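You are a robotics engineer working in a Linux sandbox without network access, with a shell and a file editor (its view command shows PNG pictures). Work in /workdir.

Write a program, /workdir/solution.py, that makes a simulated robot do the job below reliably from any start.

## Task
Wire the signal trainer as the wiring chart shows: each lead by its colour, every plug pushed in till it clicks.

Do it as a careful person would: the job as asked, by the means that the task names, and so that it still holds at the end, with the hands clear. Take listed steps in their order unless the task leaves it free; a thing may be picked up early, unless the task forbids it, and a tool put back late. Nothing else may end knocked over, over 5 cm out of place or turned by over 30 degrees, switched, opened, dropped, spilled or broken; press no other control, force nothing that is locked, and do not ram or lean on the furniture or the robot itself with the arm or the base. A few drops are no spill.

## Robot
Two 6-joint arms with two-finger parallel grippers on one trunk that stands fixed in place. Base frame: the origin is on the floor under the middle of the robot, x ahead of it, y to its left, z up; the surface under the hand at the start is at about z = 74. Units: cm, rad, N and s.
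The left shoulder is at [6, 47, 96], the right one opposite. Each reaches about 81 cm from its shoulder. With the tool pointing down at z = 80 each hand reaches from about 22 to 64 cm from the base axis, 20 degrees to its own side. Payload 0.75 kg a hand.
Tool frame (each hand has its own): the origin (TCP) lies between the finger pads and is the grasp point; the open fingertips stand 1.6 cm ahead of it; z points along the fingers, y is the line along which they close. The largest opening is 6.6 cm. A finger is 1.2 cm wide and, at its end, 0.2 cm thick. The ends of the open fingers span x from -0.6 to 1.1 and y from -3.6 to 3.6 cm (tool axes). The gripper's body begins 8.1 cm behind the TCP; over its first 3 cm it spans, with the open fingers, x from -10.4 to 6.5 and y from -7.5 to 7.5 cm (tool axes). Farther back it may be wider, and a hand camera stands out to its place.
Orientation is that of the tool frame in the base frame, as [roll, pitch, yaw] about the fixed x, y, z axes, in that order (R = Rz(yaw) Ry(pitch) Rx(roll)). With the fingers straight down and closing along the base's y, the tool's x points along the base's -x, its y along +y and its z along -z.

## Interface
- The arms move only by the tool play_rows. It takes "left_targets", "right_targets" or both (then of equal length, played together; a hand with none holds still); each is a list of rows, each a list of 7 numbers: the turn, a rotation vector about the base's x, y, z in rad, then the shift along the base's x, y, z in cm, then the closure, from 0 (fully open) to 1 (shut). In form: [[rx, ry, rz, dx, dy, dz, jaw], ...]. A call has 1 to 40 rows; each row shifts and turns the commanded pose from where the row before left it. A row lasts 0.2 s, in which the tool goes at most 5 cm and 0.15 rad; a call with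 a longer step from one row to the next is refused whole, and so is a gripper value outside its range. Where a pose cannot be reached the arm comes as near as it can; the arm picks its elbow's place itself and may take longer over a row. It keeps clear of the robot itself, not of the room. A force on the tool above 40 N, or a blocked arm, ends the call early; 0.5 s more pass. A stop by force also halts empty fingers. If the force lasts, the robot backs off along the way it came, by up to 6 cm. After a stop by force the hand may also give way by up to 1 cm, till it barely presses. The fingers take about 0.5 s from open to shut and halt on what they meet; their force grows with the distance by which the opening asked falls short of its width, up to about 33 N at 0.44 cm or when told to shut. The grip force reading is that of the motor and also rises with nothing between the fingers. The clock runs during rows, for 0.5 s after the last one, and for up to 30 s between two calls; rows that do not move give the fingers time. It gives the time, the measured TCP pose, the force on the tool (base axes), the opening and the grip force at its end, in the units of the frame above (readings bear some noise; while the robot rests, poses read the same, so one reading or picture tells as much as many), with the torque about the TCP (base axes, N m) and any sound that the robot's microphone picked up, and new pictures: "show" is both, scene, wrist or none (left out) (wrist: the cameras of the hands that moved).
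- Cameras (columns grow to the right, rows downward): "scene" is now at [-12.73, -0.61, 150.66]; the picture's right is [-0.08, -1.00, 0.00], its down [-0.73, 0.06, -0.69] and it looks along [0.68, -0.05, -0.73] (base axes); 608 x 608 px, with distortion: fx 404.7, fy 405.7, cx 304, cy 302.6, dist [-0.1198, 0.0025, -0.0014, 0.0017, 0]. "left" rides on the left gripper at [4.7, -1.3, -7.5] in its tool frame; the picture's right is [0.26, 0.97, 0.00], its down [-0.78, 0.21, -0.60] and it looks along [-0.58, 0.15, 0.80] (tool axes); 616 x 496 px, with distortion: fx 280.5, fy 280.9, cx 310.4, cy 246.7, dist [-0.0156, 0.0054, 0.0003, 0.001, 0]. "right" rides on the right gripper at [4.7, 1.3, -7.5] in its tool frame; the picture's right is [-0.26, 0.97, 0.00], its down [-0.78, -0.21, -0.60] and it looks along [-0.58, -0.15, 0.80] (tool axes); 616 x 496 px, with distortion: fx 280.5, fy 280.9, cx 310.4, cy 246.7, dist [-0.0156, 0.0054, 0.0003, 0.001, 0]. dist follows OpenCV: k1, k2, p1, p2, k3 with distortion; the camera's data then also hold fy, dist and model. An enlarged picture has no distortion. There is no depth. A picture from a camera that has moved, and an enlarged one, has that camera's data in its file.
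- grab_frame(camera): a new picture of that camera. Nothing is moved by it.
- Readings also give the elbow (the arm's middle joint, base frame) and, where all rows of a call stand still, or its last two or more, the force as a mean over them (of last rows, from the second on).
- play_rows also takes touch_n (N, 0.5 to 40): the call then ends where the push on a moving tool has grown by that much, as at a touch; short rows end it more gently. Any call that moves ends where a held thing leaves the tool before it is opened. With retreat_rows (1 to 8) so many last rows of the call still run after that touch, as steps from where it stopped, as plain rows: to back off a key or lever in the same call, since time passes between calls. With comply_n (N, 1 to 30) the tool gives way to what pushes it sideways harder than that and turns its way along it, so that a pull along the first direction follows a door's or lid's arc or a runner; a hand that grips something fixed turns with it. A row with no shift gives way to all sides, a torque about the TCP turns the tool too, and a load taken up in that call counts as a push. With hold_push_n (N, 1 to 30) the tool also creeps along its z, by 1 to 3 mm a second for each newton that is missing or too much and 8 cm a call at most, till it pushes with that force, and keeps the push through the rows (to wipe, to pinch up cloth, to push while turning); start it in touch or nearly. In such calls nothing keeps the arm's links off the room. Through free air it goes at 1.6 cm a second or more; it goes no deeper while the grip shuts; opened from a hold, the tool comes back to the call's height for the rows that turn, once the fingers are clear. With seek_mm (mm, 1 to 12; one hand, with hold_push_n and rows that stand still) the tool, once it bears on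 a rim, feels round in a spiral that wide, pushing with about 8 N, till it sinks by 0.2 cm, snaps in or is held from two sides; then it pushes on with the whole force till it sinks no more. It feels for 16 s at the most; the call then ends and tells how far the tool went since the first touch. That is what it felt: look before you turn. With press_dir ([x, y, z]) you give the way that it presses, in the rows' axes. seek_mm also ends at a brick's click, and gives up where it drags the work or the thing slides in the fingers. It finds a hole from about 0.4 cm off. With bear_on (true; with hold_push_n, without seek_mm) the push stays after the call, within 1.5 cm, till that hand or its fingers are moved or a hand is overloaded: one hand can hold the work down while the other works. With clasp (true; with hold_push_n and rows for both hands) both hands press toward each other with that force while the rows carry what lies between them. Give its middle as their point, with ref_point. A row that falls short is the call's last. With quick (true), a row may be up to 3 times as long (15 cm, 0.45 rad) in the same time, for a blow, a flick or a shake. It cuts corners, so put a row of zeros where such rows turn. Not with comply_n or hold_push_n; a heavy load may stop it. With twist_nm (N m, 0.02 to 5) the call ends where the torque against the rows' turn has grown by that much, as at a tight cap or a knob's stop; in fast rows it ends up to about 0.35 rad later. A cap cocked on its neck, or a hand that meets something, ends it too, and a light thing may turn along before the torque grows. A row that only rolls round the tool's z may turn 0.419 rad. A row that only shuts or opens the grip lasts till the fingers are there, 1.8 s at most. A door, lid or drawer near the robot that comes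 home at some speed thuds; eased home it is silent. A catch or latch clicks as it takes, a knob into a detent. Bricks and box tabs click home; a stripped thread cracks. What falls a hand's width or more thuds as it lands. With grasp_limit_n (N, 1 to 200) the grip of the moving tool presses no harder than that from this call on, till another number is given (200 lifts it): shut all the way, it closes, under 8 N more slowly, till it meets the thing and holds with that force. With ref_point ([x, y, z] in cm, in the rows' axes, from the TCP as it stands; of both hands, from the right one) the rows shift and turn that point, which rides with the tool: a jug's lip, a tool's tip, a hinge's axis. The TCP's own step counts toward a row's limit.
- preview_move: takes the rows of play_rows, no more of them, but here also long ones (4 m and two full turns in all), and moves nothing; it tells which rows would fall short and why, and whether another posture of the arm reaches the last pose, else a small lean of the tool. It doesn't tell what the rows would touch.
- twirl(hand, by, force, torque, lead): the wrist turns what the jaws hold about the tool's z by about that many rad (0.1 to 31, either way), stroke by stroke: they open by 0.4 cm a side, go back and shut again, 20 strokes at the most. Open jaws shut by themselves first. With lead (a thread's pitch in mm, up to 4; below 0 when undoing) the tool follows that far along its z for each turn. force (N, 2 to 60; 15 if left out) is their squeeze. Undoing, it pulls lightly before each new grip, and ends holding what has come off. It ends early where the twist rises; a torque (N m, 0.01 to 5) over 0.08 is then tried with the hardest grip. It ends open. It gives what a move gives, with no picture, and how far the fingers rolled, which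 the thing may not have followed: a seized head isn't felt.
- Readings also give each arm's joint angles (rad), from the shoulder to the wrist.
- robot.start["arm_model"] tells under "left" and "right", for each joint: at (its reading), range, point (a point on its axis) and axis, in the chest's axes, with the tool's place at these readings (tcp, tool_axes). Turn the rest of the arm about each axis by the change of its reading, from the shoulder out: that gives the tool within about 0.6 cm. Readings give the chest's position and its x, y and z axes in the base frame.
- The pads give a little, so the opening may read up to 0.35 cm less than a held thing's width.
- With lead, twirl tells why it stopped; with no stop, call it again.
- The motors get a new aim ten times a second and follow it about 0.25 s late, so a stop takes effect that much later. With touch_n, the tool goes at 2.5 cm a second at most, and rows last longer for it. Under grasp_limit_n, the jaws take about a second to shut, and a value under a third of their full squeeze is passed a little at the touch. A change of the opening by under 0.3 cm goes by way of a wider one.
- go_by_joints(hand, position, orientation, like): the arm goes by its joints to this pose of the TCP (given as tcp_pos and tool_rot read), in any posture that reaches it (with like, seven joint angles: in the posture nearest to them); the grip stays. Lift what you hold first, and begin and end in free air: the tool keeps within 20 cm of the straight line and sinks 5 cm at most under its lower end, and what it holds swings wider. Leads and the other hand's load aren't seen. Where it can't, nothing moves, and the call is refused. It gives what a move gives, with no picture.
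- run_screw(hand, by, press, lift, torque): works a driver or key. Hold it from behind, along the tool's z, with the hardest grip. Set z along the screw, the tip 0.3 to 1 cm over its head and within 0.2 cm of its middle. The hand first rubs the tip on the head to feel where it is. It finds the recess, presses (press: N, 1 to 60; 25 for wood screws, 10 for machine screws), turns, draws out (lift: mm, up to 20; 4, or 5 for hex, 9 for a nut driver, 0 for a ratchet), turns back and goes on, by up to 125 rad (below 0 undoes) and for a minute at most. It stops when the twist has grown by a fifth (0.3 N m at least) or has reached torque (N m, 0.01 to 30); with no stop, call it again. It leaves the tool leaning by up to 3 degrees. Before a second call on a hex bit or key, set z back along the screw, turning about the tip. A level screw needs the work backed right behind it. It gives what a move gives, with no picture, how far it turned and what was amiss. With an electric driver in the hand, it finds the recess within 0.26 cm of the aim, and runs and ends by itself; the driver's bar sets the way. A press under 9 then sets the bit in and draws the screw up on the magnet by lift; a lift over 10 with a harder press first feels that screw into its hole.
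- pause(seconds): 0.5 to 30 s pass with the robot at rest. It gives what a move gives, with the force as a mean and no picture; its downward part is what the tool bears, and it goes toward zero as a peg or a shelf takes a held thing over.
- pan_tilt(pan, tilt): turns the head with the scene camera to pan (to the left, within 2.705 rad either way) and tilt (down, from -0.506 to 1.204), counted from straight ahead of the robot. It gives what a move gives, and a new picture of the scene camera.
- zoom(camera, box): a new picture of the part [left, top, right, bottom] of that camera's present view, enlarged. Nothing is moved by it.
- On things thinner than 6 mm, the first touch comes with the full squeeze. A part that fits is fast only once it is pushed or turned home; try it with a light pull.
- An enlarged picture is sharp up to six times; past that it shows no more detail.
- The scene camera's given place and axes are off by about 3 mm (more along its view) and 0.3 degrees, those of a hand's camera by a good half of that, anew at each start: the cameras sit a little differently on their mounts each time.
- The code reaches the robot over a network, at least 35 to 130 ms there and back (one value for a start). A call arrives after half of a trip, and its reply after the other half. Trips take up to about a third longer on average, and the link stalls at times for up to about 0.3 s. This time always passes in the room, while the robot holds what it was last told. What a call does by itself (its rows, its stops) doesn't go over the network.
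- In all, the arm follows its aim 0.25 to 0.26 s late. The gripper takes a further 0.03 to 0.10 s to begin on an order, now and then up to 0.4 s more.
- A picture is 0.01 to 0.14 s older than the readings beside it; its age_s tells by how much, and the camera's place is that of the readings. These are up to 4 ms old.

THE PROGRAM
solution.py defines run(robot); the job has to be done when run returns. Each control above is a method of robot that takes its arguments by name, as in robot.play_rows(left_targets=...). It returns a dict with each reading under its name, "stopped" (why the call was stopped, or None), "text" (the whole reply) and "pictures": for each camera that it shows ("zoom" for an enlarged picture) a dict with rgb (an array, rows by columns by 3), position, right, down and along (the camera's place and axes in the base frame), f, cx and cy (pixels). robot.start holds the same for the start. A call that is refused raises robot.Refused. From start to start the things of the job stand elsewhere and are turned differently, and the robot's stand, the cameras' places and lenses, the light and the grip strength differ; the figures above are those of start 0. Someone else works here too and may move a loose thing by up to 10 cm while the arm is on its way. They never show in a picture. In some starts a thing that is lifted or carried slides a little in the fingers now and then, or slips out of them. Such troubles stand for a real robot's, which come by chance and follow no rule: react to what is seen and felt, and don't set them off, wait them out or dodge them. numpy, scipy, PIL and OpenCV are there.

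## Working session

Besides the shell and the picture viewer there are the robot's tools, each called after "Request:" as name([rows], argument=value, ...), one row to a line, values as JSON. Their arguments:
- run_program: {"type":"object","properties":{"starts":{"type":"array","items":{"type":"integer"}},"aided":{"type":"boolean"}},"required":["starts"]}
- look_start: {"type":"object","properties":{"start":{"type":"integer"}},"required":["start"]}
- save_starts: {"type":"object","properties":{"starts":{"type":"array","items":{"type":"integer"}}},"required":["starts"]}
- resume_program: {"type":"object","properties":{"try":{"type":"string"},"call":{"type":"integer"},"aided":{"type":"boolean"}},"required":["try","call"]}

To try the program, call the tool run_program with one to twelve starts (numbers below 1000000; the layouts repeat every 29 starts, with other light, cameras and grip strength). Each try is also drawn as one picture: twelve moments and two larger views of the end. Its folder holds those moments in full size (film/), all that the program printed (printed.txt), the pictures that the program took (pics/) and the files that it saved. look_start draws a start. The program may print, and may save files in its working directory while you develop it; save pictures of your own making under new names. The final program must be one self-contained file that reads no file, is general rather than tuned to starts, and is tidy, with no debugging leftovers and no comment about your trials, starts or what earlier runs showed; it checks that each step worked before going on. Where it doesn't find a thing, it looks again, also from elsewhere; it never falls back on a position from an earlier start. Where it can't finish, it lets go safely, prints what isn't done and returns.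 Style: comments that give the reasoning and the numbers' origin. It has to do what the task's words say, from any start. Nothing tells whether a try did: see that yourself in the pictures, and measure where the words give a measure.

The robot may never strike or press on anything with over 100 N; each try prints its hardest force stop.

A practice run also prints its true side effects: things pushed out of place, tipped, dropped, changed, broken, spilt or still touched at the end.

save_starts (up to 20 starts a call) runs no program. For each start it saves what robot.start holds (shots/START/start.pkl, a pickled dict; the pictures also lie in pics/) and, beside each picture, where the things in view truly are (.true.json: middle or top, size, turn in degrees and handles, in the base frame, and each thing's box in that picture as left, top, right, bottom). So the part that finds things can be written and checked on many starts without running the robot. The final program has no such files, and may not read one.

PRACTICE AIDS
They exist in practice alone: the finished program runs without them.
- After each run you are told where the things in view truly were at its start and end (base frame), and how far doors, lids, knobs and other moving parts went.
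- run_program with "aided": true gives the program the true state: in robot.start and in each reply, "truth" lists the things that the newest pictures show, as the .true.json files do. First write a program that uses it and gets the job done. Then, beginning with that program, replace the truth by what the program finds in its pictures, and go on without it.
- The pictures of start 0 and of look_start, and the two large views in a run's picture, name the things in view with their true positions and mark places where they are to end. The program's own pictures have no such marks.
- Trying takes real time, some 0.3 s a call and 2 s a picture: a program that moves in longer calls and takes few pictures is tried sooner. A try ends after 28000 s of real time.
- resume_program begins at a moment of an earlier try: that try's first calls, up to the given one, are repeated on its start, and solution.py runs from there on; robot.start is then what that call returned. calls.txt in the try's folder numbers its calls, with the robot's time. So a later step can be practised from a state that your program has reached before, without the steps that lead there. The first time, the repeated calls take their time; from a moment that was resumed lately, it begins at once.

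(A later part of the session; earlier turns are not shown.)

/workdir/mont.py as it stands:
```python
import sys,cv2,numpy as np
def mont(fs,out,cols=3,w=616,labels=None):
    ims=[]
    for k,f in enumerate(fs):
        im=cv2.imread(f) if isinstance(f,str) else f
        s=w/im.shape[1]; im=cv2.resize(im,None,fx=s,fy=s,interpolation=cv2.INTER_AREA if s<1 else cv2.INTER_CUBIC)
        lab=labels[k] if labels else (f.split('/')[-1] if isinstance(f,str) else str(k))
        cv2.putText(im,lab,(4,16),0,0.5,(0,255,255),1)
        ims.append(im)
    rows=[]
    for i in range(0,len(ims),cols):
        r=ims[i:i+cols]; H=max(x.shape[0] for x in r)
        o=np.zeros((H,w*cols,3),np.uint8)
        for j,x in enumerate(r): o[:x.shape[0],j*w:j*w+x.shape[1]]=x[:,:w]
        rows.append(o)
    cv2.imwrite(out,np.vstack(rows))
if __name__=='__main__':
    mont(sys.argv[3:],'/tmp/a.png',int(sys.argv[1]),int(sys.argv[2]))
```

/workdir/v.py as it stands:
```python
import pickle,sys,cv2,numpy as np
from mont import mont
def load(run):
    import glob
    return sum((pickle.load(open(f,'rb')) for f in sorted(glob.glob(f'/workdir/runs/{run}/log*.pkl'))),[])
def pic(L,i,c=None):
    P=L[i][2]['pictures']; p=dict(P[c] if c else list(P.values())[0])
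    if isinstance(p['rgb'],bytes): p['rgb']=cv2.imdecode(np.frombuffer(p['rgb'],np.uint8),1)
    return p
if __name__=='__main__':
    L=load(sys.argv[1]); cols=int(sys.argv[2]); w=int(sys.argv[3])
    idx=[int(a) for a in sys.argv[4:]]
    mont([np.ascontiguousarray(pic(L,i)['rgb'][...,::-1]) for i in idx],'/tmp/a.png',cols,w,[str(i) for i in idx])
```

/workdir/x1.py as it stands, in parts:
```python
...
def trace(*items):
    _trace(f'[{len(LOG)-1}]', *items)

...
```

```bash
cd /workdir && cat src/d_trainer.py; cat t9.py t13.py; ls runs
```

```text
# ---------------------------------------------------------------- the trainer and its chart

def blobs(mask, least):
    """The pixels (column, row) of each connected part of a mask that has at least so many."""
    count, labels, stats, _ = cv2.connectedComponentsWithStats(np.uint8(mask))
    for k in range(1, count):
        left, top, width, height, area = stats[k]
        if area >= least:
            yield np.argwhere(labels[top:top + height, left:left + width] == k)[:, ::-1] + [left, top]


def ink(image, width):
    """How dark each pixel is against the ground round it, for marks narrower than width."""
    ground = cv2.morphologyEx(cv2.GaussianBlur(image, (0, 0), 1), cv2.MORPH_CLOSE, round_kernel(width))
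    return np.clip(1 - image / np.maximum(ground, 1), 0, 1)


def find_row(pictures):
    """The trainer's frame from its row of dark discs, and the row's ends along that frame's y.

    The frame's x points into the sockets, and its origin lies between the outer ones."""
    spots = []
    for picture in pictures:
        scale = picture.focal[0] / 100      # pixels to a cm at the back of the bench
        for pixels in blobs(ink(grey(picture.rgb), 2.6 * scale) > 0.4, scale ** 2):
            flat = picture.on_level(pixels, SOCKET_HEIGHT)[:, :2]
            filled = len(pixels) / (cv2.contourArea(cv2.convexHull(np.int32(pixels))) + np.sqrt(3 * len(pixels)))
            # A filled circle's spread in any direction is half its radius.
            if filled > 0.85 and np.all(abs(2 * flat.std(0) / DISC_RADIUS - 1) < 0.25):
                spots.append(flat.mean(0))
    spots, row = np.array(spots).reshape(-1, 2), []
    for a, b in itertools.combinations(spots, 2):
        if abs(a[1] - b[1]) > max(8, 2 * abs(a[0] - b[0])):
            along = unit(b - a)
            near = spots[(abs((spots - a) @ [along[1], -along[0]]) < 0.2) & (abs((spots - a) @ along) < 60)]
            row = max(row, near, key=len)
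    if len(row) < 6:
        return None
    slope, offset = np.polyfit(row[:, 1], row[:, 0], 1)
    middle = (row[:, 1].min() + row[:, 1].max()) / 2
    frame = level_pose(slope * middle + offset, middle, SOCKET_HEIGHT, -np.arctan(slope))
    return frame, np.ptp(row[:, 1]) / 2


class Face:
    """The trainer's front as a flat picture, with its sockets and the label over each."""

    CELL = 0.05
    LABEL = (1.1, 2.7)       # a label stands between these heights over its socket

    def __init__(self, frame, reach, pictures):
        self.frame, self.reach, self.pictures = frame, reach, pictures
        self.places = self.find_discs()
        self.labels = [self.label(pictures, self.socket(index)) for index in range(len(self.places))]
        self.words = [cut_word(label, 25) for label in self.labels]

    def flat(self, pictures, pose, reach, low, high):
        """The grey values of the face round a pose, laid out as one reads it."""
        y, z = np.meshgrid(-np.arange(-reach, reach, self.CELL), -np.arange(-high, -low, self.CELL))
        image = np.zeros(y.shape, np.float32)
        for picture in pictures:
            colours, shown = picture.sample(pose.out(np.stack([np.zeros_like(y), y, z], -1)))
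            shown = shown.all(0) if len(pictures) > 1 else shown.any(0)
            image[:, shown] = grey(colours)[:, shown]
        return image

    def find_discs(self):
        half = int(1.25 / self.CELL)
        radius = np.hypot(*np.mgrid[-half:half + 1, -half:half + 1]) * self.CELL
        dark = ink(self.flat(self.pictures, self.frame, self.reach, -1.45, 1.45), 2.4 / self.CELL)
        match = cv2.matchTemplate(dark, np.float32(radius < DISC_RADIUS), cv2.TM_CCOEFF_NORMED).max(0)
        peaks = np.flatnonzero((match == maximum_filter1d(match, 2 * half)) & (match > 0.7))
        return self.reach - (peaks + half) * self.CELL

    def label(self, pictures, socket, margin=0.0):
        """The strokes over a socket.  They are under 5 mm wide, which shadows are not."""
        low, high = self.LABEL
        return ink(self.flat(pictures, socket, 2.2 + margin, low - margin, high + margin), 0.55 / self.CELL)

    def identify(self, picture, socket):
        """Which socket this is by its label, or None."""
        seen = cv2.GaussianBlur(self.label([picture], socket, 0.3), (0, 0), 1)
        match = [cv2.matchTemplate(seen, label[:, 4:-4], cv2.TM_CCOEFF_NORMED).max() for label in self.labels]
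        return int(np.argmax(match)) if max(match) > 0.5 else None

    def socket(self, index):
        return self.frame @ Pose([0, self.places[index], 0], np.eye(3))


def cut_word(darkness, least):
    """The word in a patch, stretched to one size.  What touches the patch's rim is no letter."""
    size = np.array(darkness.shape[::-1])
    letters = [pixels for pixels in blobs(darkness > 0.5 * np.percentile(darkness, 97), least)
               if pixels.min() > 0 and np.all(pixels.max(0) < size - 1) and np.ptp(pixels[:, 1]) > 0.2 * size[1]]
    if not letters:
        return None
    (left, top), (right, bottom) = np.vstack(letters).min(0), np.vstack(letters).max(0) + 1
    return cv2.GaussianBlur(cv2.resize(darkness[top:bottom, left:right], (120, 32)), (0, 0), 1.5)


def word_match(a, b):
    if a is None or b is None:
        return 0.0
    return float(cv2.matchTemplate(np.pad(a, 2, mode="edge"), b, cv2.TM_CCOEFF_NORMED).max())


def chart_bars(picture, frame):
    """For each colour the two ends of the bar that stands for its lead on the chart."""
    scale = picture.focal[0] / 100
    paper = cv2.morphologyEx(picture.rgb, cv2.MORPH_CLOSE, round_kernel(3 * scale))
    _, saturation, value = hsv(paper)
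    white = (saturation < 0.25) & (value > 0.6 * np.percentile(value, 95))
    # Seen against white paper, a bar is judged as if the bench had that paper's light.
    light = np.median(paper[white], axis=0) * BENCH_TINT * 0.8
    found = {}
    for colour in COLOURS:
        mask = np.uint8((likeness(picture.rgb, colour, light) > 0.4) & white)
        if colour == "black":
            mask = cv2.morphologyEx(mask, cv2.MORPH_OPEN, round_kernel(0.4 * scale))
        for pixels in blobs(mask, 5 * scale):
            middle = pixels.mean(0)
            along = np.linalg.svd(pixels - middle, full_matrices=False)[2][0]
            along *= np.sign(along[0])
            reach, across = (pixels - middle) @ along, (pixels - middle) @ [along[1], -along[0]]
            behind = frame.into(picture.on_level([middle], TRAINER_TOP)[0])[0] > 5
            if behind and np.ptp(reach) > 8 * scale and np.ptp(reach) > 6 * np.ptp(across):
                found.setdefault(colour, []).append(middle + np.outer([reach.min(), reach.max()], along))

    # The bars stand one under the other, which other stripes on the wall do not.
    def stack(first):
        length = np.ptp(first[:, 0])
        return {colour: ends for colour in found for ends in found[colour]
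                if np.all(abs(ends - first) < [0.2 * length, 1.2 * length])}

    return max((stack(ends) for colour in found for ends in found[colour]), key=len, default={})


def read_chart(picture, face):
    """For each colour the two sockets whose labels match the words at the ends of its bar."""
    bars = chart_bars(picture, face.frame)
    if len(bars) < len(COLOURS) or len(face.places) < 2 * len(bars):
        return None
    order = sorted(bars, key=lambda colour: bars[colour][:, 1].mean())
    # The chart is laid flat with its bars 300 pixels long and 70 apart; a word's box takes up
    # 0.6 of that length beside each end and lies a little higher than the bar.
    flat = np.float32([[x, 70 * (k + 1)] for k in range(len(order)) for x in (200, 500)])
    warp, _ = cv2.findHomography(np.float32([bars[colour] for colour in order]).reshape(-1, 2), flat)
    chart = ink(cv2.warpPerspective(grey(picture.rgb), warp, (700, 420), borderMode=cv2.BORDER_REPLICATE), 31)
    words = [cut_word(chart[70 * k + 35:70 * k + 90, left:left + 180], 25)
             for k in range(len(order)) for left in (20, 500)]
    match = np.array([[word_match(word, label) for label in face.words] for word in words])
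    _, sockets = linear_sum_assignment(-match)
    if np.any(match.argmax(1) != sockets) or match.max(1).min() < 0.6:
        return None
    return {colour: tuple(sockets[2 * k:2 * k + 2]) for k, colour in enumerate(order)}
from lib import *
from v import *
import sys
np.set_printoptions(precision=2, suppress=True, linewidth=220)
class R: pass
def toolpose(st,side): return Pose(st[f'{side}_tcp_pos'],Rotation.from_euler('xyz',st[f'{side}_tool_rot']).as_matrix())
def analyse(run,lo=0,hi=10**9):
    L=load(run); rb=R(); rb.start=L[0][2]; link=Link(rb); arms={s:Arm(link,s) for s in ('left','right')}
    cmd={s:arms[s].pose for s in arms}
    for i,(n,k,r) in enumerate(L[1:],1):
        before={s:arms[s].pose for s in arms}
        link.state.update(r)
        if n=='play_rows':
            for s in arms:
                if f'{s}_targets' in k:
                    rows=np.array(k[f'{s}_targets']); a=arms[s]
                    for row in rows: cmd[s]=Pose(cmd[s].p+row[3:6],turn(row[:3])@cmd[s].R)
                    if lo<=i<=hi: print(i,s[0],len(rows),'cmd',rows[:,3:6].sum(0),'got',a.pose.p-before[s].p,'lead mrad',((a.posture(cmd[s]).angles-a.posture(a.pose).angles)*1000).round(1),'went',((a.posture(a.pose).angles-a.posture(before[s]).angles)*1000).round(1),'rot',(turn_between(a.pose.R,cmd[s].R)*1000).round(0),r[f'{s}_ft_force'],r['stopped'] or '')
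if __name__=='__main__':
    analyse(sys.argv[1],*map(int,sys.argv[2:]))
from t9 import *
import lib
def setup(run):
    L=load(run)
    Z=[i for i,(n,k,r) in enumerate(L) if n=='zoom' and k['camera']=='scene']
    P=[Picture(pic(L,i)) for i in Z[:6]]
    frame,half=find_row(P[:2]); return L,Face(frame,half+8,P[2:5])
def state(L,i):
    st={}
    for n,k,r in L[:i+1]: st.update(r)
    return st
if __name__=='__main__':
    L,face=setup('011_start4'); st=state(L,20); P=Picture(pic(L,20))
    ims=[]
    cw=lib.cut_word
    def spy(d,l):
        w=cw(d,l); ims.append(cv2.cvtColor(np.uint8(255-255*d),cv2.COLOR_GRAY2BGR))
        if w is not None: ims.append(cv2.cvtColor(np.uint8(255-255*w),cv2.COLOR_GRAY2BGR)); print(np.round([word_match(w,x) for x in face.words],2))
        return w
    lib.cut_word=spy
    print(lib.find_socket(P,face,1,finger_mask(P,toolpose(st,'left'),1.2)))
    ims.append(cv2.cvtColor(np.uint8(255-255*face.words[1]),cv2.COLOR_GRAY2BGR))
    mont(ims,'/tmp/a.png',4,350)
003_start0
004_start0
005_start0
006_start0
007_start1
007_start13
007_start16
007_start4
008_start2
008_start3
009_start0
010_start0
010_start1
010_start16
010_start4
011_start0
011_start1
011_start16
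011_start4
012_start0
012_start1
012_start16
012_start2
012_start3
012_start4
```

View /workdir/start0/pics/000_scene.png

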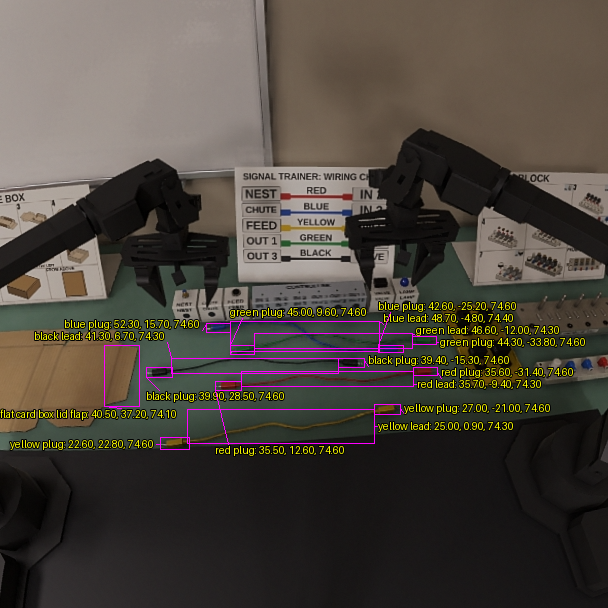

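```bash
cd /workdir && cut -c1-190 runs/012_start16/trace.txt | head -150
```

```text
[9] {'red': (np.int64(0), np.int64(4)), 'blue': (np.int64(1), np.int64(5)), 'yellow': (np.int64(2), np.int64(3)), 'green': (np.int64(6), np.int64(10)), 'black': (np.int64(8), np.int64(9))} [
[11] PLUGS red:0.89(34 -35 -90),0.88(35 8 90),0.32(36 -10 70) blue:0.95(51 -42 -80),0.81(45 2 100),0.45(46 -4 90) yellow:0.94(26 -3 90),0.93(28 -46 -90),0.38(54 -56 -100) green:0.88(40 21 11
[11] PLAN Direct blue [ 50.75 -41.62  74.65] -80.0 right [ 1.    0.49 -0.35  0.  ] cost 1.39 -5.65 5 -0.09
[11]   travel right [ 47.16 -41.54  84.33] [-4.94]
[13]   seen 0.91 [ 0.36 -0.83  0.    0.    0.   -0.17]
[13]   hover fit [ 50.39 -42.15  73.84] [  0.3  -0.5 -88. ] 0.98
[15]   refit [ 0.18 -0.1   0.45  0.7   1.75 -0.24] [  1.    1.3 -88.2] 0.93
[18]   refit [ 0.04  0.12  0.04  0.55  0.25 -0.05] [  1.6   1.6 -88.2] 0.75
[18]   grasp miss [-0.06  0.23 -0.18]
[19]   gripped 1.4
[19] SETBACK the fingers closed to 1.4 cm on the blue plug
[21]   travel right [ 30. -42. 100.] [-3.19]
[24] PLUGS red:0.89(34 -35 -90),0.88(35 8 90),0.32(36 -10 70) blue:0.93(51 -42 -80),0.81(45 2 100),0.45(46 -4 90) yellow:0.94(26 -3 90),0.93(28 -46 -90),0.38(54 -56 -100) green:0.88(52 -21 -
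[24] PLAN Direct blue [ 50.62 -41.62  74.65] -80.0 right [ 1.    0.49 -0.35 -0.6 ] cost 1.61 -4.43 5 -0.09
[24]   travel right [ 46.93 -40.95  84.33] [-5.17]
[26]   seen 0.9 [ 0.36 -0.83  0.    0.    0.   -0.17]
[26]   hover fit [ 50.14 -42.2   73.84] [  0.   -0.5 -88.7] 1.0
[28]   refit [ 0.14 -0.06  0.42  1.07  1.5  -0.21] [  1.1   1.  -88.9] 0.9
[31]   refit [ 0.07  0.14  0.03  0.82 -0.21  0.28] [  1.9   0.8 -88.6] 0.8
[31]   grasp miss [ 0.02  0.21 -0.19]
[32]   gripped 1.36
[32] SETBACK the fingers closed to 1.36 cm on the blue plug
[34]   travel right [ 30. -42. 100.] [-3.43]
[37] PLUGS red:0.89(34 -35 -90),0.88(35 8 90),0.32(36 -10 60) blue:0.90(50 -42 -80),0.81(45 2 100),0.45(46 -4 90) yellow:0.94(26 -3 90),0.93(28 -46 -90),0.38(52 -47 -10) green:0.88(52 -21 -7
[37] PLAN Direct green [ 52.25 -20.88  74.65] -70.0 right [ 1.    0.49 -0.35 -0.6 ] cost 1.28 -4.36 6 0.09
[37]   travel right [ 48.49 -20.85  84.33] [-4.33]
[39]   seen 0.86 [ 0.61 -0.89  0.    0.    0.   -0.17]
[39]   hover fit [ 52.13 -21.81  73.34] [  0.5  -0.4 -79.5] 0.97
[41]   refit [ 0.05 -0.02  0.55 -0.13 -1.11 -0.65] [  0.4  -1.5 -80.2] 0.89
[44]   refit [ 0.03  0.11  0.01 -0.09  0.42  0.23] [  0.3  -1.1 -80. ] 0.66
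[44]   grasp miss [ 0.05  0.15 -0.35]
[46]   gripped 1.4
[46] SETBACK the fingers closed to 1.4 cm on the green plug
[48]   travel right [ 30. -42. 100.] [-1.18]
[51] PLUGS red:0.89(34 -35 -90),0.88(35 8 90),0.32(36 -10 70) blue:0.89(50 -42 -80),0.81(45 2 100),0.45(46 -4 90) yellow:0.94(26 -3 90),0.93(28 -46 -90),0.38(54 -56 -100) green:0.88(52 -21 -
[51] PLAN Direct blue [ 50.5  -41.62  74.65] -80.0 right [ 1.    0.49 -0.17  0.  ] cost 1.43 -3.6 5 -0.09
[51]   travel right [ 48.65 -41.23  84.57] [-4.09]
[53]   seen 0.91 [-0.13 -0.74  0.    0.    0.   -0.17]
[53]   hover fit [ 49.98 -41.72  73.81] [  0.1  -0.3 -89.3] 0.98
[55]   refit [ 0.23 -0.03  0.4  -0.21  0.97 -0.78] [ -0.1   0.7 -90. ] 0.93
[58]   refit [ 0.04  0.12  0.06  0.33 -0.01  0.02] [  0.3   0.7 -90. ] 0.82
[58]   grasp miss [-0.    0.03 -0.17]
[59]   gripped 1.19
[60]   travel right [ 47.26 -10.45  84.49] [-0.64]
[62]   socket [ 0.07 -1.08 -0.74 -0.    2.78 -4.61]
[64]   refit [ 0.01 -0.01  0.17  0.17 -0.88 -0.81] [ 5.3  1.6 -5.1] 0.52
[65]   disc [ 0.29 -0.13  0.26] 0.98 tip [-2.05 -0.1   0.12] [ 5.4 -1.3 -0. ]
[67]   disc [-0.05  0.12  0.02] 0.97 tip [-1.25  0.11  0.01] [ 4.9 -0.4  0.2]
[69]   disc [-0.04  0.08  0.03] 0.99 tip [-0.57 -0.11 -0.06] [ 4.9  0.1 -0.1]
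[71]   disc [-0.02  0.07  0.03] 0.88 tip [-0.25 -0.02 -0.06] [ 5.1  0.3 -0.2]
[72]   enter [ 0.07  0.04 -0.09] [-13.4, -10.6, 5.5]
[73]   enter [ 0.1   0.07 -0.09] [-18.2, -14.0, 8.4]
[75]   refit [ 0.   -0.01  0.02  0.28 -0.19  0.49] [ 5.   2.7 -3.8] 0.53
[76]   disc [ 0.06 -0.17 -0.08] 0.98 tip [-1.85  0.05  0.25] [ 5.1 -0.3  1.1]
[78]   disc [-0.01  0.08  0.04] 0.99 tip [-0.82 -0.05  0.05] [ 5.5 -0.7  0.3]
[80]   disc [-0.06  0.03  0.02] 0.97 tip [-0.62 -0.11 -0.06] [ 4.6 -0.1 -0.2]
[82]   disc [-0.    0.03  0.  ] 0.87 tip [-0.23 -0.06 -0.04] [ 4.9  0.2 -0.3]
[83]   enter [ 0.08  0.07 -0.05] [-12.8, -10.3, 4.1]
[84]   enter [ 0.09  0.11 -0.06] [-16.6, -13.0, 7.3]
[86]   refit [-0.01  0.04  0.    2.41  0.54  0.75] [ 7.2  3.5 -3.5] 0.56
[87]   disc [ 0.04 -0.14 -0.07] 0.98 tip [-1.82  0.11  0.32] [7.2 0.5 1.5]
[89]   disc [-0.04  0.02  0.04] 0.98 tip [-0.84  0.03 -0.15] [ 5.5 -0.3  0.2]
[91]   disc [-0.02  0.08  0.01] 0.96 tip [-0.62 -0.12 -0.05] [ 5.   0.1 -0.2]
[93]   disc [-0.    0.01  0.03] 0.87 tip [-0.26  0.04 -0.02] [ 5.  -0.2 -0.3]
[94]   enter [0.25 0.08 0.05] [-9.7, -10.2, 4.8]
[95]   push [0.9  0.24 0.01] 0.7 [-21.1, -15.1, 9.8] 
[96]   push [ 0.94  0.27 -0.02] 0.88 [-22.6, -17.1, 10.6] 
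[97]   push [ 1.11  0.3  -0.04] 0.93 [-19.9, -14.6, 10.4] 
[98]   push [ 1.33  0.31 -0.02] 0.93 [-24.9, -19.7, 13.3]  snap
[99]   eased [ 1.31  0.26 -0.03] [2.1, 5.7, 5.5]  snap
[101]   travel right [ 30. -42. 100.] [-2.91]
[104]   seated 5 blue 999999999999999000
[104] PLUGS red:0.89(34 -35 -90),0.88(35 8 90),0.32(36 -10 70) blue:0.92(44 8 100),0.42(49 -11 30) yellow:0.94(26 -3 90),0.93(28 -46 -90),0.38(54 -56 -100) green:0.88(52 -21 -70),0.88(40 21 
[104] PLAN Direct green [ 52.5  -21.    74.65] -70.0 right [ 1.    0.49 -0.35  0.  ] cost 3.42 -2.73 10 0.26
[104]   travel right [ 48.95 -21.54  84.33] [-4.33]
[106]   seen 0.86 [ 0.49 -0.84  0.    0.    0.   -0.17]
[106]   hover fit [ 52.29 -21.78  73.62] [  0.2  -0.5 -79.1] 0.95
[108]   refit [-0.01  0.02  0.32  0.25 -1.03 -0.37] [  0.5  -1.5 -79.5] 0.88
[111]   refit [ 0.04  0.11 -0.03  0.47  0.13  0.09] [  0.9  -1.4 -79.4] 0.63
[111]   grasp miss [ 0.08  0.02 -0.33]
[113]   gripped 1.47
[113] SETBACK the fingers closed to 1.47 cm on the green plug
[115]   travel right [ 30. -42. 100.] [-1.03]
[118]   seated 5 blue 999999999999999000
[118] PLUGS red:0.89(34 -35 -90),0.88(35 8 90),0.35(35 -12 70) blue:0.88(44 9 60),0.40(37 -4 90) yellow:0.93(26 -3 90),0.93(28 -46 -90),0.38(54 -56 -100) green:0.92(40 21 110),0.89(52 -21 -7
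[118] PLAN Direct blue [43.88  8.75 74.65] 60.0 left [1.   0.49 0.17 0.  ] cost 0.99 -2.64 1 0.0
[118]   travel left [42.01  9.01 84.57] [-3.36]
[120]   seen 0.92 [2.22 0.41 0.   0.   0.   0.  ]
[120]   hover fit [44.84 10.94 73.91] [ 0.5  0.2 60.1] 0.97
[122]   refit [-0.04 -0.23  0.26  0.21  0.18  0.37] [ 0.7  0.4 60.4] 0.91
[125]   refit [-0.01 -0.1   0.08  0.01 -0.03 -0.15] [ 0.7  0.4 60.3] 0.73
[125]   grasp miss [ 0.01 -0.07 -0.36]
[127]   gripped 1.2
[128]   travel left [47.22 11.36 84.68] [-3.26]
[130]   socket [ 0.56  2.11 -0.94  0.    2.02  3.19]
[132]   refit [ 0.06 -0.25  0.14 -1.14 -1.8  -0.32] [-0.6  0.6  2.8] 0.56
[133]   disc [-0.    0.12 -0.01] 0.04 tip [-2.38  0.13 -0.22] [-0.6 -1.4 -1. ]
[133] SETBACK the socket does not show where it should
[136]   travel left [ 30.  42. 100.] [-4.56]
[139]   seated 5 blue 999999999999999000
[139] PLUGS red:0.89(34 -35 -90),0.76(35 8 90),0.34(35 4 100) blue:0.88(41 13 40),0.42(49 -11 10) yellow:0.94(26 -3 90),0.93(28 -46 -90),0.38(54 -56 -100) green:0.90(40 21 110),0.89(52 -21 -
[139] PLAN Direct blue [41.12 12.62 74.65] 40.0 left [1.   0.49 0.   0.  ] cost 0.07 -2.4 1 0.0
[139]   travel left [40.58 12.17 84.49] [-5.86]
[141]   seen 0.87 [1.59 1.11 0.   0.   0.   0.  ]
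[141]   hover fit [41.2  14.22 77.2 ] [-0.5 -0.  40. ] 0.71
[143]   refit [ 0.32  0.04 -0.32  1.41 -0.05  0.16] [ 0.9 -0.1 40.2] 0.59
[146]   refit [ 0.14 -0.12 -0.73 -1.04 -1.2  -0.27] [-0.1 -1.3 39.9] 0.5
[146]   grasp miss [ 0.03 -0.15 -0.59]
[148]   gripped 0.01
[148] SETBACK the fingers closed to 0.01 cm on the blue plug
[150]   travel left [ 30.  42. 100.] [-6.15]
[153]   seated 5 blue 999999999999999000
[153] PLUGS red:0.89(34 -35 -90),0.77(35 8 90),0.35(35 2 100) blue:0.84(41 13 50),0.43(35 1 -90) yellow:0.94(26 -3 90),0.93(28 -46 -90),0.38(54 -56 -100) green:0.90(40 21 110),0.89(52 -21 -7
[153] PLAN Direct blue [40.75 13.12 74.65] 50.0 left [1.   0.49 0.17 0.  ] cost 0.3 -2.14 1 0.0
[153]   travel left [38.96 13.71 84.57] [-6.25]
[155]   seen 0.94 [2.11 0.79 0.   0.   0.   0.  ]
[155]   hover fit [41.43 15.3  75.19] [ 2.5 -0.  48.8] 0.94
[157]   refit [ 0.05 -0.36 -0.3   6.6  -0.7   0.7 ] [ 9.1 -0.8 49.5] 0.76
[160]   refit [-0.17 -0.05  0.1   4.68 -1.89 -0.18] [13.9 -2.6 48.9] 0.63
[160]   grasp miss [-0.23 -0.13  0.15]
[162]   gripped 1.69
[162] SETBACK the fingers closed to 1.69 cm on the blue plug
[164]   travel left [ 30.  42. 100.] [-4.44]
[167]   seated 5 blue 999999999999999000
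[167] PLUGS red:0.89(34 -35 -90),0.76(35 8 90),0.36(35 2 100) blue:0.82(41 13 50),0.43(35 1 -90) yellow:0.93(26 -3 90),0.93(28 -46 -90),0.38(54 -56 -100) green:0.90(40 21 110),0.89(52 -21 -7
[167] PLAN Direct black [ 43.25 -40.5   74.65] -80.0 right [1.   0.49 0.   0.  ] cost 0.63 -1.96 9 0.26
[167]   travel right [ 43.13 -39.8   84.49] [-6.25]
[169]   seen 0.67 [-0.28 -0.84  0.    0.    0.   -0.17]
[169]   hover fit [ 42.46 -40.1   74.17] [  1.2   0.1 -88. ] 0.95
[171]   refit [ 0.36  0.11  0.11  2.58  0.36 -0.64] [  3.8   0.4 -88.7] 0.83
[174]   refit [ 0.27  0.21 -0.24  3.71 -0.19 -0.42] [  7.5   0.3 -89.1] 0.74
[174]   grasp miss [ 0.19  0.04 -0.58]
[176] SETBACK the right hand was stopped: stopped in row 1 (right hand): the force on the tool passed its limit at 58 N (the readings are from after the stop); the commanded pose is now the 
[178]   travel right [ 30. -42. 100.] [-6.25]
[181]   seated 5 blue 999999999999999000
[181] PLUGS red:0.89(34 -35 -90),0.76(35 8 100),0.36(35 2 100) blue:0.82(41 13 50),0.43(49 -11 10) yellow:0.94(26 -3 90),0.93(28 -46 -90),0.38(54 -56 -100) green:0.90(40 21 110),0.89(52 -21 
[181] PLAN Direct red [ 33.5  -35.25  74.65] -90.0 right [1.   0.49 0.   0.  ] cost 0.35 -1.66 4 -0.17
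[181]   travel right [ 33.5  -34.54  84.49] [-6.25]
[183]   seen 0.9 [-0.12 -0.88  0.    0.    0.   -0.17]
[183]   hover fit [ 32.63 -35.09  74.53] [ -0.2  -0.3 -97.3] 0.92
[185]   refit [ 0.23  0.26  0.02 -1.6   0.16 -0.29] [ -1.8  -0.1 -97.6] 0.87
[188]   refit [ 0.01  0.17  0.07  0.58 -0.33 -0.08] [ -1.2  -0.4 -97.6] 0.73
[188]   grasp miss [ 0.03  0.13 -0.12]
[189]   gripped 1.16
[190]   travel right [47.22 -5.95 84.19] [-1.6]
[192]   socket [ 0.22 -1.18 -0.81 -0.    3.01 -4.42]
[194]   refit [ 0.03 -0.01 -0.02  3.05  0.19 -0.2 ] [12.8  2.7 -4.6] 0.56
[195]   disc [ 0.27 -0.06  0.28] 0.95 tip [-2.01 -0.01 -0.21] [12.9 -0.3  0.2]
[197]   disc [-0.13  0.13  0.  ] 0.96 tip [-1.15 -0.06 -0.01] [10.3  0.   0.5]
[199]   disc [0.   0.05 0.04] 0.97 tip [-0.81  0.03 -0.09] [10.1 -0.  -0.1]
```

```bash
cd /workdir && python3 v.py 012_start16 4 450 18 44 111 133 141 155 160 174 && grep -h "SETBACK" runs/012_start*/trace.txt | cut -c1-70 | sed 's/\[[0-9]*\]//' | sed -E 's/[0-9]+\.[0-9]+/N/; s/(red|blue|green|yellow|black)/C/' | sort | uniq -c | sort -rn
```

```text
     46  SETBACK the C plug does not go in
     18  SETBACK the fingers closed to N cm on the C plug
     13  SETBACK the left hand was stopped: stopped in row 1 (left hand):
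     11  SETBACK the socket does not show where it should
     11  SETBACK the right hand was stopped: stopped in row 1 (right hand
      3  SETBACK the left hand was stopped: stopped in row 3 (left hand):
      1  SETBACK the right hand was stopped: stopped in row 4 (right hand
      1  SETBACK the right hand was stopped: stopped in row 1 (right hand)
      1  SETBACK the left hand was stopped: stopped in row 3 (left hand): 
      1  SETBACK the left hand was stopped: stopped in row 1 (left hand): 
      1  SETBACK the hand's camera does not find the socket
```

View /tmp/a.png

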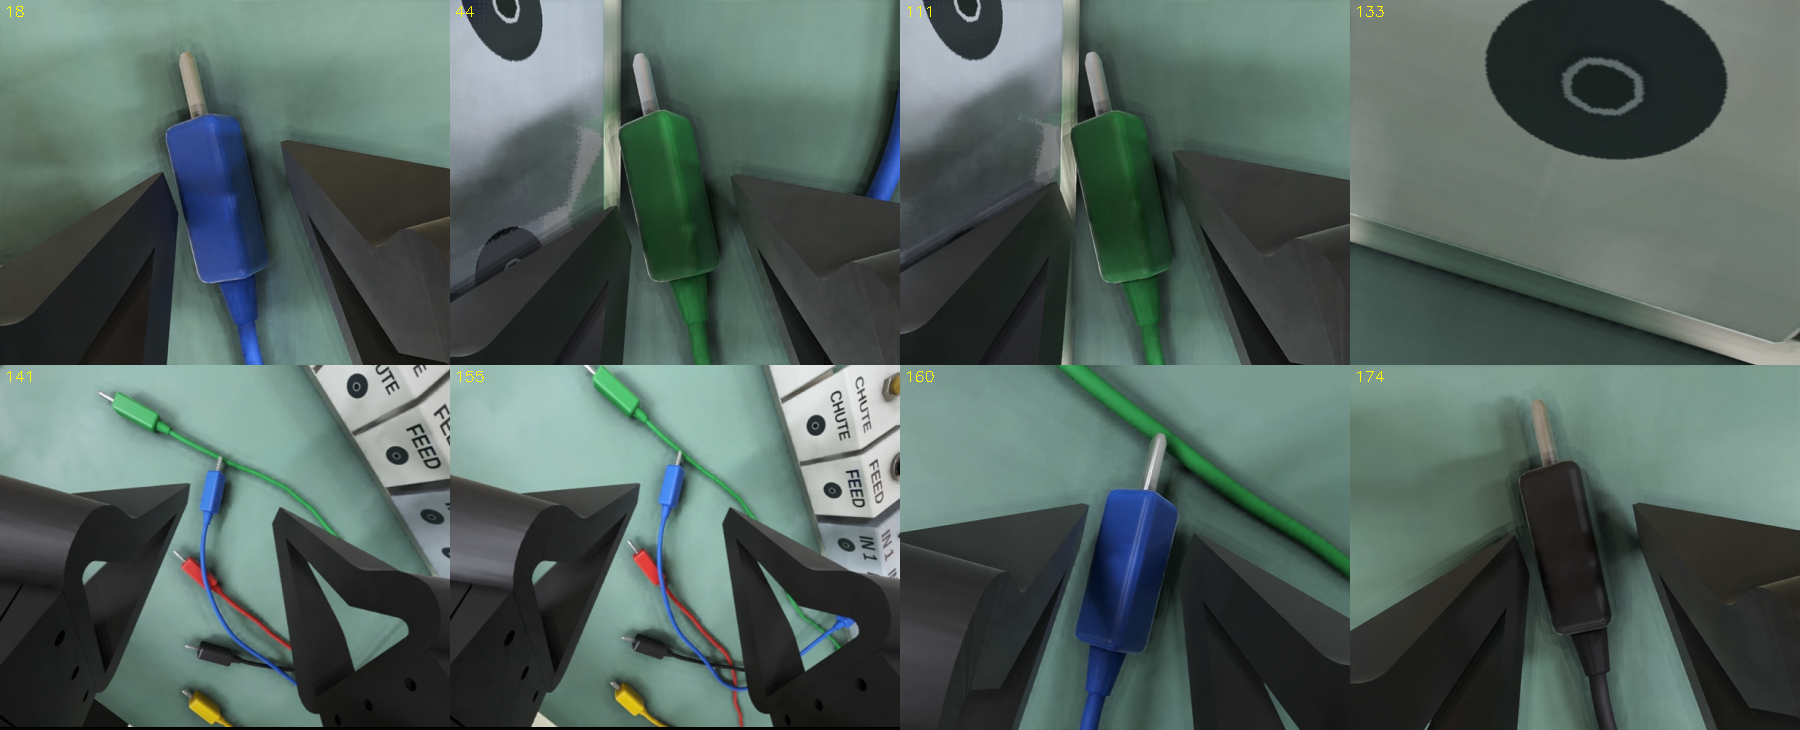

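```bash
cd /workdir && cat > t18.py <<'E'
import glob,re,pickle,collections
for f in sorted(glob.glob('runs/0*/log*.pkl')):
    pass
import sys
for f in sorted(glob.glob(f'runs/{sys.argv[1]}_start*/trace.txt')):
    out=[]
    lines=open(f).read().splitlines()
    cur=None
    for i,l in enumerate(lines):
        if 'PLAN Direct' in l:
            t=l.split(); side='L' if ' left ' in l else 'R'; cur=f"{side}{t[-2]}"
        if ' enter ' in l:
            v=[float(x) for x in re.search(r'enter \[([^\]]*)\]',l).group(1).split()]
            nxt=lines[i+1] if i+1<len(lines) else ''
            if ' enter ' in nxt: continue
            res='-'
            if 'push' in nxt:
                j=i+1
                while 'eased' not in lines[j] and 'SETBACK' not in lines[j]: j+=1
                res='S' if 'snap' in lines[j] else 'j'
            out.append(f"{cur}{res}({v[1]:+.2f},{v[2]:+.2f})")
    print(f.split('/')[1],' '.join(out).replace('0.','.'))
E
python3 t18.py 012; grep -l seek runs/*/solution.py runs/*/calls.txt x1.py exp_base.py 2>/dev/null; ls runs/012_start16 | head -20; python3 t9.py 012_start16 168 177
```

```text
012_start0 R5j(+.11,-.09) R5j(+.11,-.09) R5j(+.15,-.12) R10S(+.04,-.07) R9S(+.03,-.03) R4j(+.07,-.03) R4j(+.12,-.12) R4j(+.15,-.11) R5-(+.15,-.05) R5-(+.14,-.07) R5j(+.04,+.03) R5S(+.04,+.03) R3S(+.06,+.02) L4-(-.06,-.08) L4-(-.26,-.16) L4-(-.08,-.05) R8S(+.04,+.03) R4-(+.36,-.14) R4-(+.18,-.03) R4j(+.06,+.02) L1S(-.03,+.02) R6S(+.06,+.04) R4-(+.13,-.13) R4-(+.14,-.08) R4S(+.05,+.06)
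012_start1 L1S(-.02,+.03) R5j(+.07,+.06) R5j(+.11,-.07) R5j(+.06,+.01) L6j(-.06,-.08) L6j(-.10,-.01) L6j(-.22,-.14) R10S(-.00,-.12) L0S(-.06,+.01) R5-(+.13,-.27) R5j(+.06,-.10) R5-(+.21,-.21) R6-(+.51,-.19) R6-(+.12,-.07) R6j(+.10,-.00) L5j(-.03,+.02) L5-(-.14,-.11) L5j(-.11,-.13) R6j(+.02,+.05) R6j(+.15,-.21) R6j(+.16,-.23) L2S(-.04,+.04) L5j(-.12,-.04) L5-(-.21,-.20) L5j(-.16,-.17) R6j(+.03,+.05) R6-(+.10,-.07) R6j(+.10,-.09) R6j(+.12,+.09) R6j(+.18,-.25) R6-(+.17,-.24) L5j(-.02,-.01) L5-(-.24,-.17) L5j(-.17,-.14) L4-(-.14,-.05) L4j(-.10,-.02) L4j(-.17,-.13) L4-(-.15,-.01) L4-(-.14,-.03) L4j(-.10,-.06) R6j(+.09,-.04) R6j(+.16,-.14) R6-(+.20,-.21)
012_start16 R5-(+.07,-.09) R5-(+.11,-.06) R5S(+.08,+.05) R4j(+.04,+.02) R4j(+.13,-.02) R4j(+.11,-.09) R4j(+.08,-.06) R4j(+.16,-.13) R4j(+.17,-.13) L0-(-.13,-.07) L0-(-.08,-.10) L0-(-.10,-.07) R6-(+.30,-.19) R6-(+.41,-.34) R6S(+.16,+.06) R3-(+.19,-.09) R3-(+.11,-.04) R3-(+.18,-.05) L0-(-.12,-.06) L0S(-.07,+.11) R4j(+.07,-.00) R4-(+.14,-.04) R4j(+.14,-.11)
012_start2 R10S(-.03,-.11) R5-(+.32,-.14) R5-(+.40,-.19) R5-(+.30,-.15) R4-(+.13,-.08) R4j(-.01,+.01) R4j(+.08,-.02) R9S(+.01,+.01) R5j(+.08,+.01) R5j(+.10,-.17) R5-(+.27,-.21) L4j(+.00,-.02) L4j(-.08,-.14) L4j(-.10,-.13) L6j(-.12,-.16) L6-(-.18,-.27) L6-(-.19,-.16) R4-(+.07,-.09) R4j(+.00,+.02) R4j(+.01,-.01) R6j(+.09,-.15) R6j(+.12,-.26) R6-(+.26,-.23) R5j(+.06,-.07) R5j(+.05,-.04) R5j(+.12,-.25) L4-(-.01,-.14) L4-(-.10,-.03) L4-(-.09,-.08) R6-(+.11,-.08) R6j(+.07,-.11) R6j(+.08,-.26)
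012_start3 L1S(+.01,-.01) L6-(-.17,-.14) L6-(-.22,-.11) L6j(-.16,-.23) R5j(+.14,-.04) R5j(+.19,-.14) R5j(+.16,-.10) R5j(+.07,+.08) R5-(+.19,-.12) R5j(+.13,+.03) R10S(+.08,-.04) L0S(+.02,+.02) L6-(-.12,-.18) L6-(-.12,-.16) L6j(-.13,-.21) R6S(+.08,-.05) R4-(+.16,-.12) R4-(+.18,-.03) R4-(+.16,-.08) L4-(-.16,-.06) L4S(-.04,+.00) R9-(+.02,-.11) R9-(+.09,-.08) R9S(+.06,+.02) R8-(+.25,-.30) R8-(+.14,-.05) R8-(+.19,-.03) R8S(+.09,+.08) L5j(-.12,-.05) L5-(-.14,-.21) L5-(-.19,-.10) R5j(+.06,+.03) R5j(+.21,-.11) R5j(+.18,-.18) L2-(-.08,-.05) L2S(-.03,+.00)
012_start4 L5j(-.06,+.00) L5j(-.14,-.06) L5-(-.14,-.22) R5-(+.16,+.02) R5-(+.37,-.27) R5-(+.22,-.04) L4S(-.02,+.13) R9S(+.07,+.01) L5-(-.15,-.06) L5j(-.08,-.04) L5j(-.11,+.02) L5j(-.13,+.03) L5-(-.13,-.05) L5-(-.14,-.12) L5-(-.20,-.04) L5-(-.28,-.07) L5-(-.22,-.26) L5-(-.07,-.07)
runs/006_start0/solution.py
calls.txt
film
film.png
log00.pkl
log01.pkl
log02.pkl
log03.pkl
pics
printed.txt
solution.py
trace.txt
168 r 10 cmd [ 12.96   1.99 -18.02] got [ 12.47   1.59 -18.03] lead mrad [  8.5 -11.7   4.1] went [ 201.1 -749.2  160.6] rot [ -6. -29.  14.] [-7.7, -2.9, 1.5] 
170 r 4 cmd [-0.35  0.54 -5.68] got [-0.3   0.56 -5.61] lead mrad [ 10.  -16.2   9.1] went [  10.1 -143.3    3.4] rot [-11. -32.  -0.] [-6.5, -2.6, 4.9] 
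172 r 3 cmd [-0.38 -0.82 -2.13] got [ 0.03 -0.46 -1.92] lead mrad [  5.8 -16.8  -3.8] went [ -6.3 -36.  -27.7] rot [-15. -21.   3.] [2.3, 1.0, 3.6] 
173 r 3 cmd [ 0.54  0.3  -0.96] got [ 0.13  0.01 -0.69] lead mrad [  6.  -28.7  11.4] went [  0.5 -18.7   1.4] rot [ -6. -30.  -1.] [-12.7, -2.8, 18.9] 
175 r 1 cmd [-0.38 -0.2  -0.8 ] got [-0.05 -0.11  0.03] lead mrad [ -0.9 -45.1   6. ] went [ 17.9  10.6 -39.8] rot [ 10. -24. -16.] [-9.7, 1.8, 38.1] 
176 r 1 cmd [0. 0. 0.] got [-0.11  0.18  0.03] lead mrad [-13.8 -48.   18.6] went [ 12.9   2.9 -12.6] rot [ 25. -27. -61.] [3.6, 0.0, 0.0] stopped in row 1 (right hand): the force on the tool passed its limit at 58 N (the readings are from after the stop); the commanded pose is now the measured one
177 r 1 cmd [0. 0. 0.] got [-0.01  0.01  0.04] lead mrad [-13.4 -49.3  18.2] went [-0.4  1.3  0.4] rot [ 23. -25. -55.] [2.3, 0.1, 1.2] 
```

```bash
cd /workdir && grep -n -B12 -A25 seek runs/006_start0/solution.py | tail -80; tail -c 3000 runs/006_start0/printed.txt
```

```text
35-    ld=[t for t in T if t['name']=='red lead'][0]
36-    c=np.array(pl['centre']); e=min(ld['corners'],key=lambda x:np.linalg.norm(np.array(x)-c))
37-    print('   truth',pl['centre'],pl['yaw'],pl['tilt'],pl['foot_top_z'],'end',e)
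38-    return c
39-def go(b):
40-    b.jaw['left']=1
41-    s=np.array([54.4,23.33,77.2])
42-    r=b.rows('left',[[0,0,0,0,0,0,1]],show='wrist'); c=tr(b,r)
43-    for d in (1.6,1.2,0.8,0.4):
44-        e=s-[2.9+d,0,0]-c
45-        r=b.rows('left',[[0,0,0,*(e/2),1]]*2,show='wrist'); c=tr(b,r)
46-        b.zoom('left',[258,140,378,260])
47:    r=b.rows('left',[[0,0,0,0,0,0,1]]*5,hold_push_n=15,seek_mm=5,press_dir=[1,0,0],show='wrist'); print(r['text']); tr(b,r)
48-    b.zoom('left',[258,140,378,260])
49-    r=b.rows('left',[[0,0,0,0,0,0,1]]*10,hold_push_n=20,press_dir=[1,0,0],show='wrist'); print(r['text'][:300]); tr(b,r)
50-    r=b.rows('left',[[0,0,0,0,0,0,0.6]],show='wrist'); tr(b,r)
51-    r=b.rows('left',[[0,0,0,-0.5,0,1.5,0.6]]*6,show='both'); tr(b,r)
52-    b.zoom('scene',[150,270,250,370])
6.7, 4.4, 3.0] 1.2 32.8 None {}
   truth [49.6, 24.6, 76.2] 124.0 87 [75.3, 77.0] end [46.9, 24.6, 76.3]
2 left 19.1 [48.84, 22.18, 78.41] [3.131, 0.515, 3.136] [-5.3, 4.6, 0.8] 1.2 33.1 None {}
   truth [49.7, 23.6, 76.8] 127.0 86 [75.9, 77.7] end [47.0, 23.5, 77.0]
4 left 20.2 [49.43, 21.76, 79.03] [3.133, 0.518, 3.135] [-7.8, 5.6, 3.2] 1.2 32.9 None {}
   truth [50.2, 23.1, 77.4] 127.0 86 [76.5, 78.3] end [47.5, 23.1, 77.5]
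6 left 21.3 [49.87, 21.94, 78.86] [3.131, 0.517, 3.135] [-6.5, 5.1, 2.6] 1.2 32.5 None {}
   truth [50.6, 23.3, 77.2] 128.0 86 [76.3, 78.1] end [47.9, 23.2, 77.4]
8 left 22.4 [50.37, 21.83, 78.81] [3.133, 0.517, 3.131] [-8.6, 4.8, 2.9] 1.2 32.9 None {}
   truth [51.1, 23.1, 77.2] 129.0 86 [76.3, 78.0] end [48.4, 23.1, 77.3]
10 left 39.7 [50.84, 21.67, 78.27] [3.128, 0.49, 3.082] [-10.1, -5.9, 4.1] 1.19 33.2 None {'the left tool went since the first touch': [0.3, -0.15, -0.29]}
time_s: 39.7
left_tcp_pos: [50.84, 21.67, 78.27]
left_tool_rot: [3.128, 0.49, 3.082]
left_ft_force: [-10.1, -5.9, 4.1]
left_mean force: [-17.83, 1.98, 1.17]
left_wrist_torque: [0.21, 0.49, 0.31]
left_opening: 1.19
left_gripper_force: 33.2
left_joint angles: [0.614, 0.614, 0.0, 1.74, -0.642, 0.449, 1.094]
left_elbow: [24.11, 34.27, 117.08]
right_tcp_pos: [30.9, -38.4, 109.31]
right_tool_rot: [-3.14, -0.016, -3.14]
right_ft_force: [1.3, 0.6, -0.1]
right_mean force: [0.43, 0.43, 0.4]
right_wrist_torque: [-0.03, 0.07, 0.0]
right_opening: 6.63
right_gripper_force: 0.1
right_joint angles: [0.33, -0.3, 0.0, 1.777, 0.003, 1.682, 0.328]
right_elbow: [2.77, -48.0, 126.61]
left joints allow a turn about the tool's z of: [4.189, -1.92]
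the left tool went since the first touch: [0.3, -0.15, -0.29]
chest position: [-0.04, -0.02, 95.99]
chest axes: [[1.0, 0.0, 0.0004], [0.0, 1.0, 0.0001], [-0.0004, -0.0001, 1.0]]
head pan, tilt: [-0.077, 0.817]
   truth [51.3, 22.9, 76.6] 163.0 73 [75.1, 78.1] end [48.7, 22.9, 77.4]
12 left 42.5 [50.9, 21.55, 77.99] [3.115, 0.468, 3.074] [0.8, -0.5, 0.0] 1.19 32.6 stopped in row 10 (left hand): the force on the tool passed its limit at 40 N (the readings are from after the stop); the commanded pose is now the measured one {'stops so far': '1, the hardest at 40 N'}
time_s: 42.5
left_tcp_pos: [50.9, 21.55, 77.99]
left_tool_rot: [3.115, 0.468, 3.074]
left_ft_force: [0.8, -0.5, 0.0]
left_mean force: [-28.43, 3.74, 10.28]
left_wrist_torque: [-0.09, 0.02, 0.02]
left_opening: 1.19
left_gripper_force: 32.6
left_joint angles: [0.614, 0.628, 0.0, 1.716, -0.592, 0.476, 
   truth [51.2, 22.8, 76.3] 163.0 71 [74.7, 77.9] end [48.7, 22.9, 77.1]
13 left 43.6 [51.01, 21.57, 78.01] [3.114, 0.473, 3.07] [2.9, -2.2, 0.2] 2.69 0.1 None {'stops so far': '1, the hardest at 40 N'}
   truth [51.1, 23.8, 74.6] -129.0 90 [74.0, 75.3] end [48.4, 23.3, 74.6]
14 left 45.4 [48.23, 21.65, 86.31] [3.11, 0.466, 3.073] [8.6, -6.1, -5.8] 2.69 0.1 None {'stops so far': '1, the hardest at 40 N'}
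   truth [51.1, 23.8, 74.6] -129.0 90 [74.0, 75.3] end [48.4, 23.3, 74.6]
```

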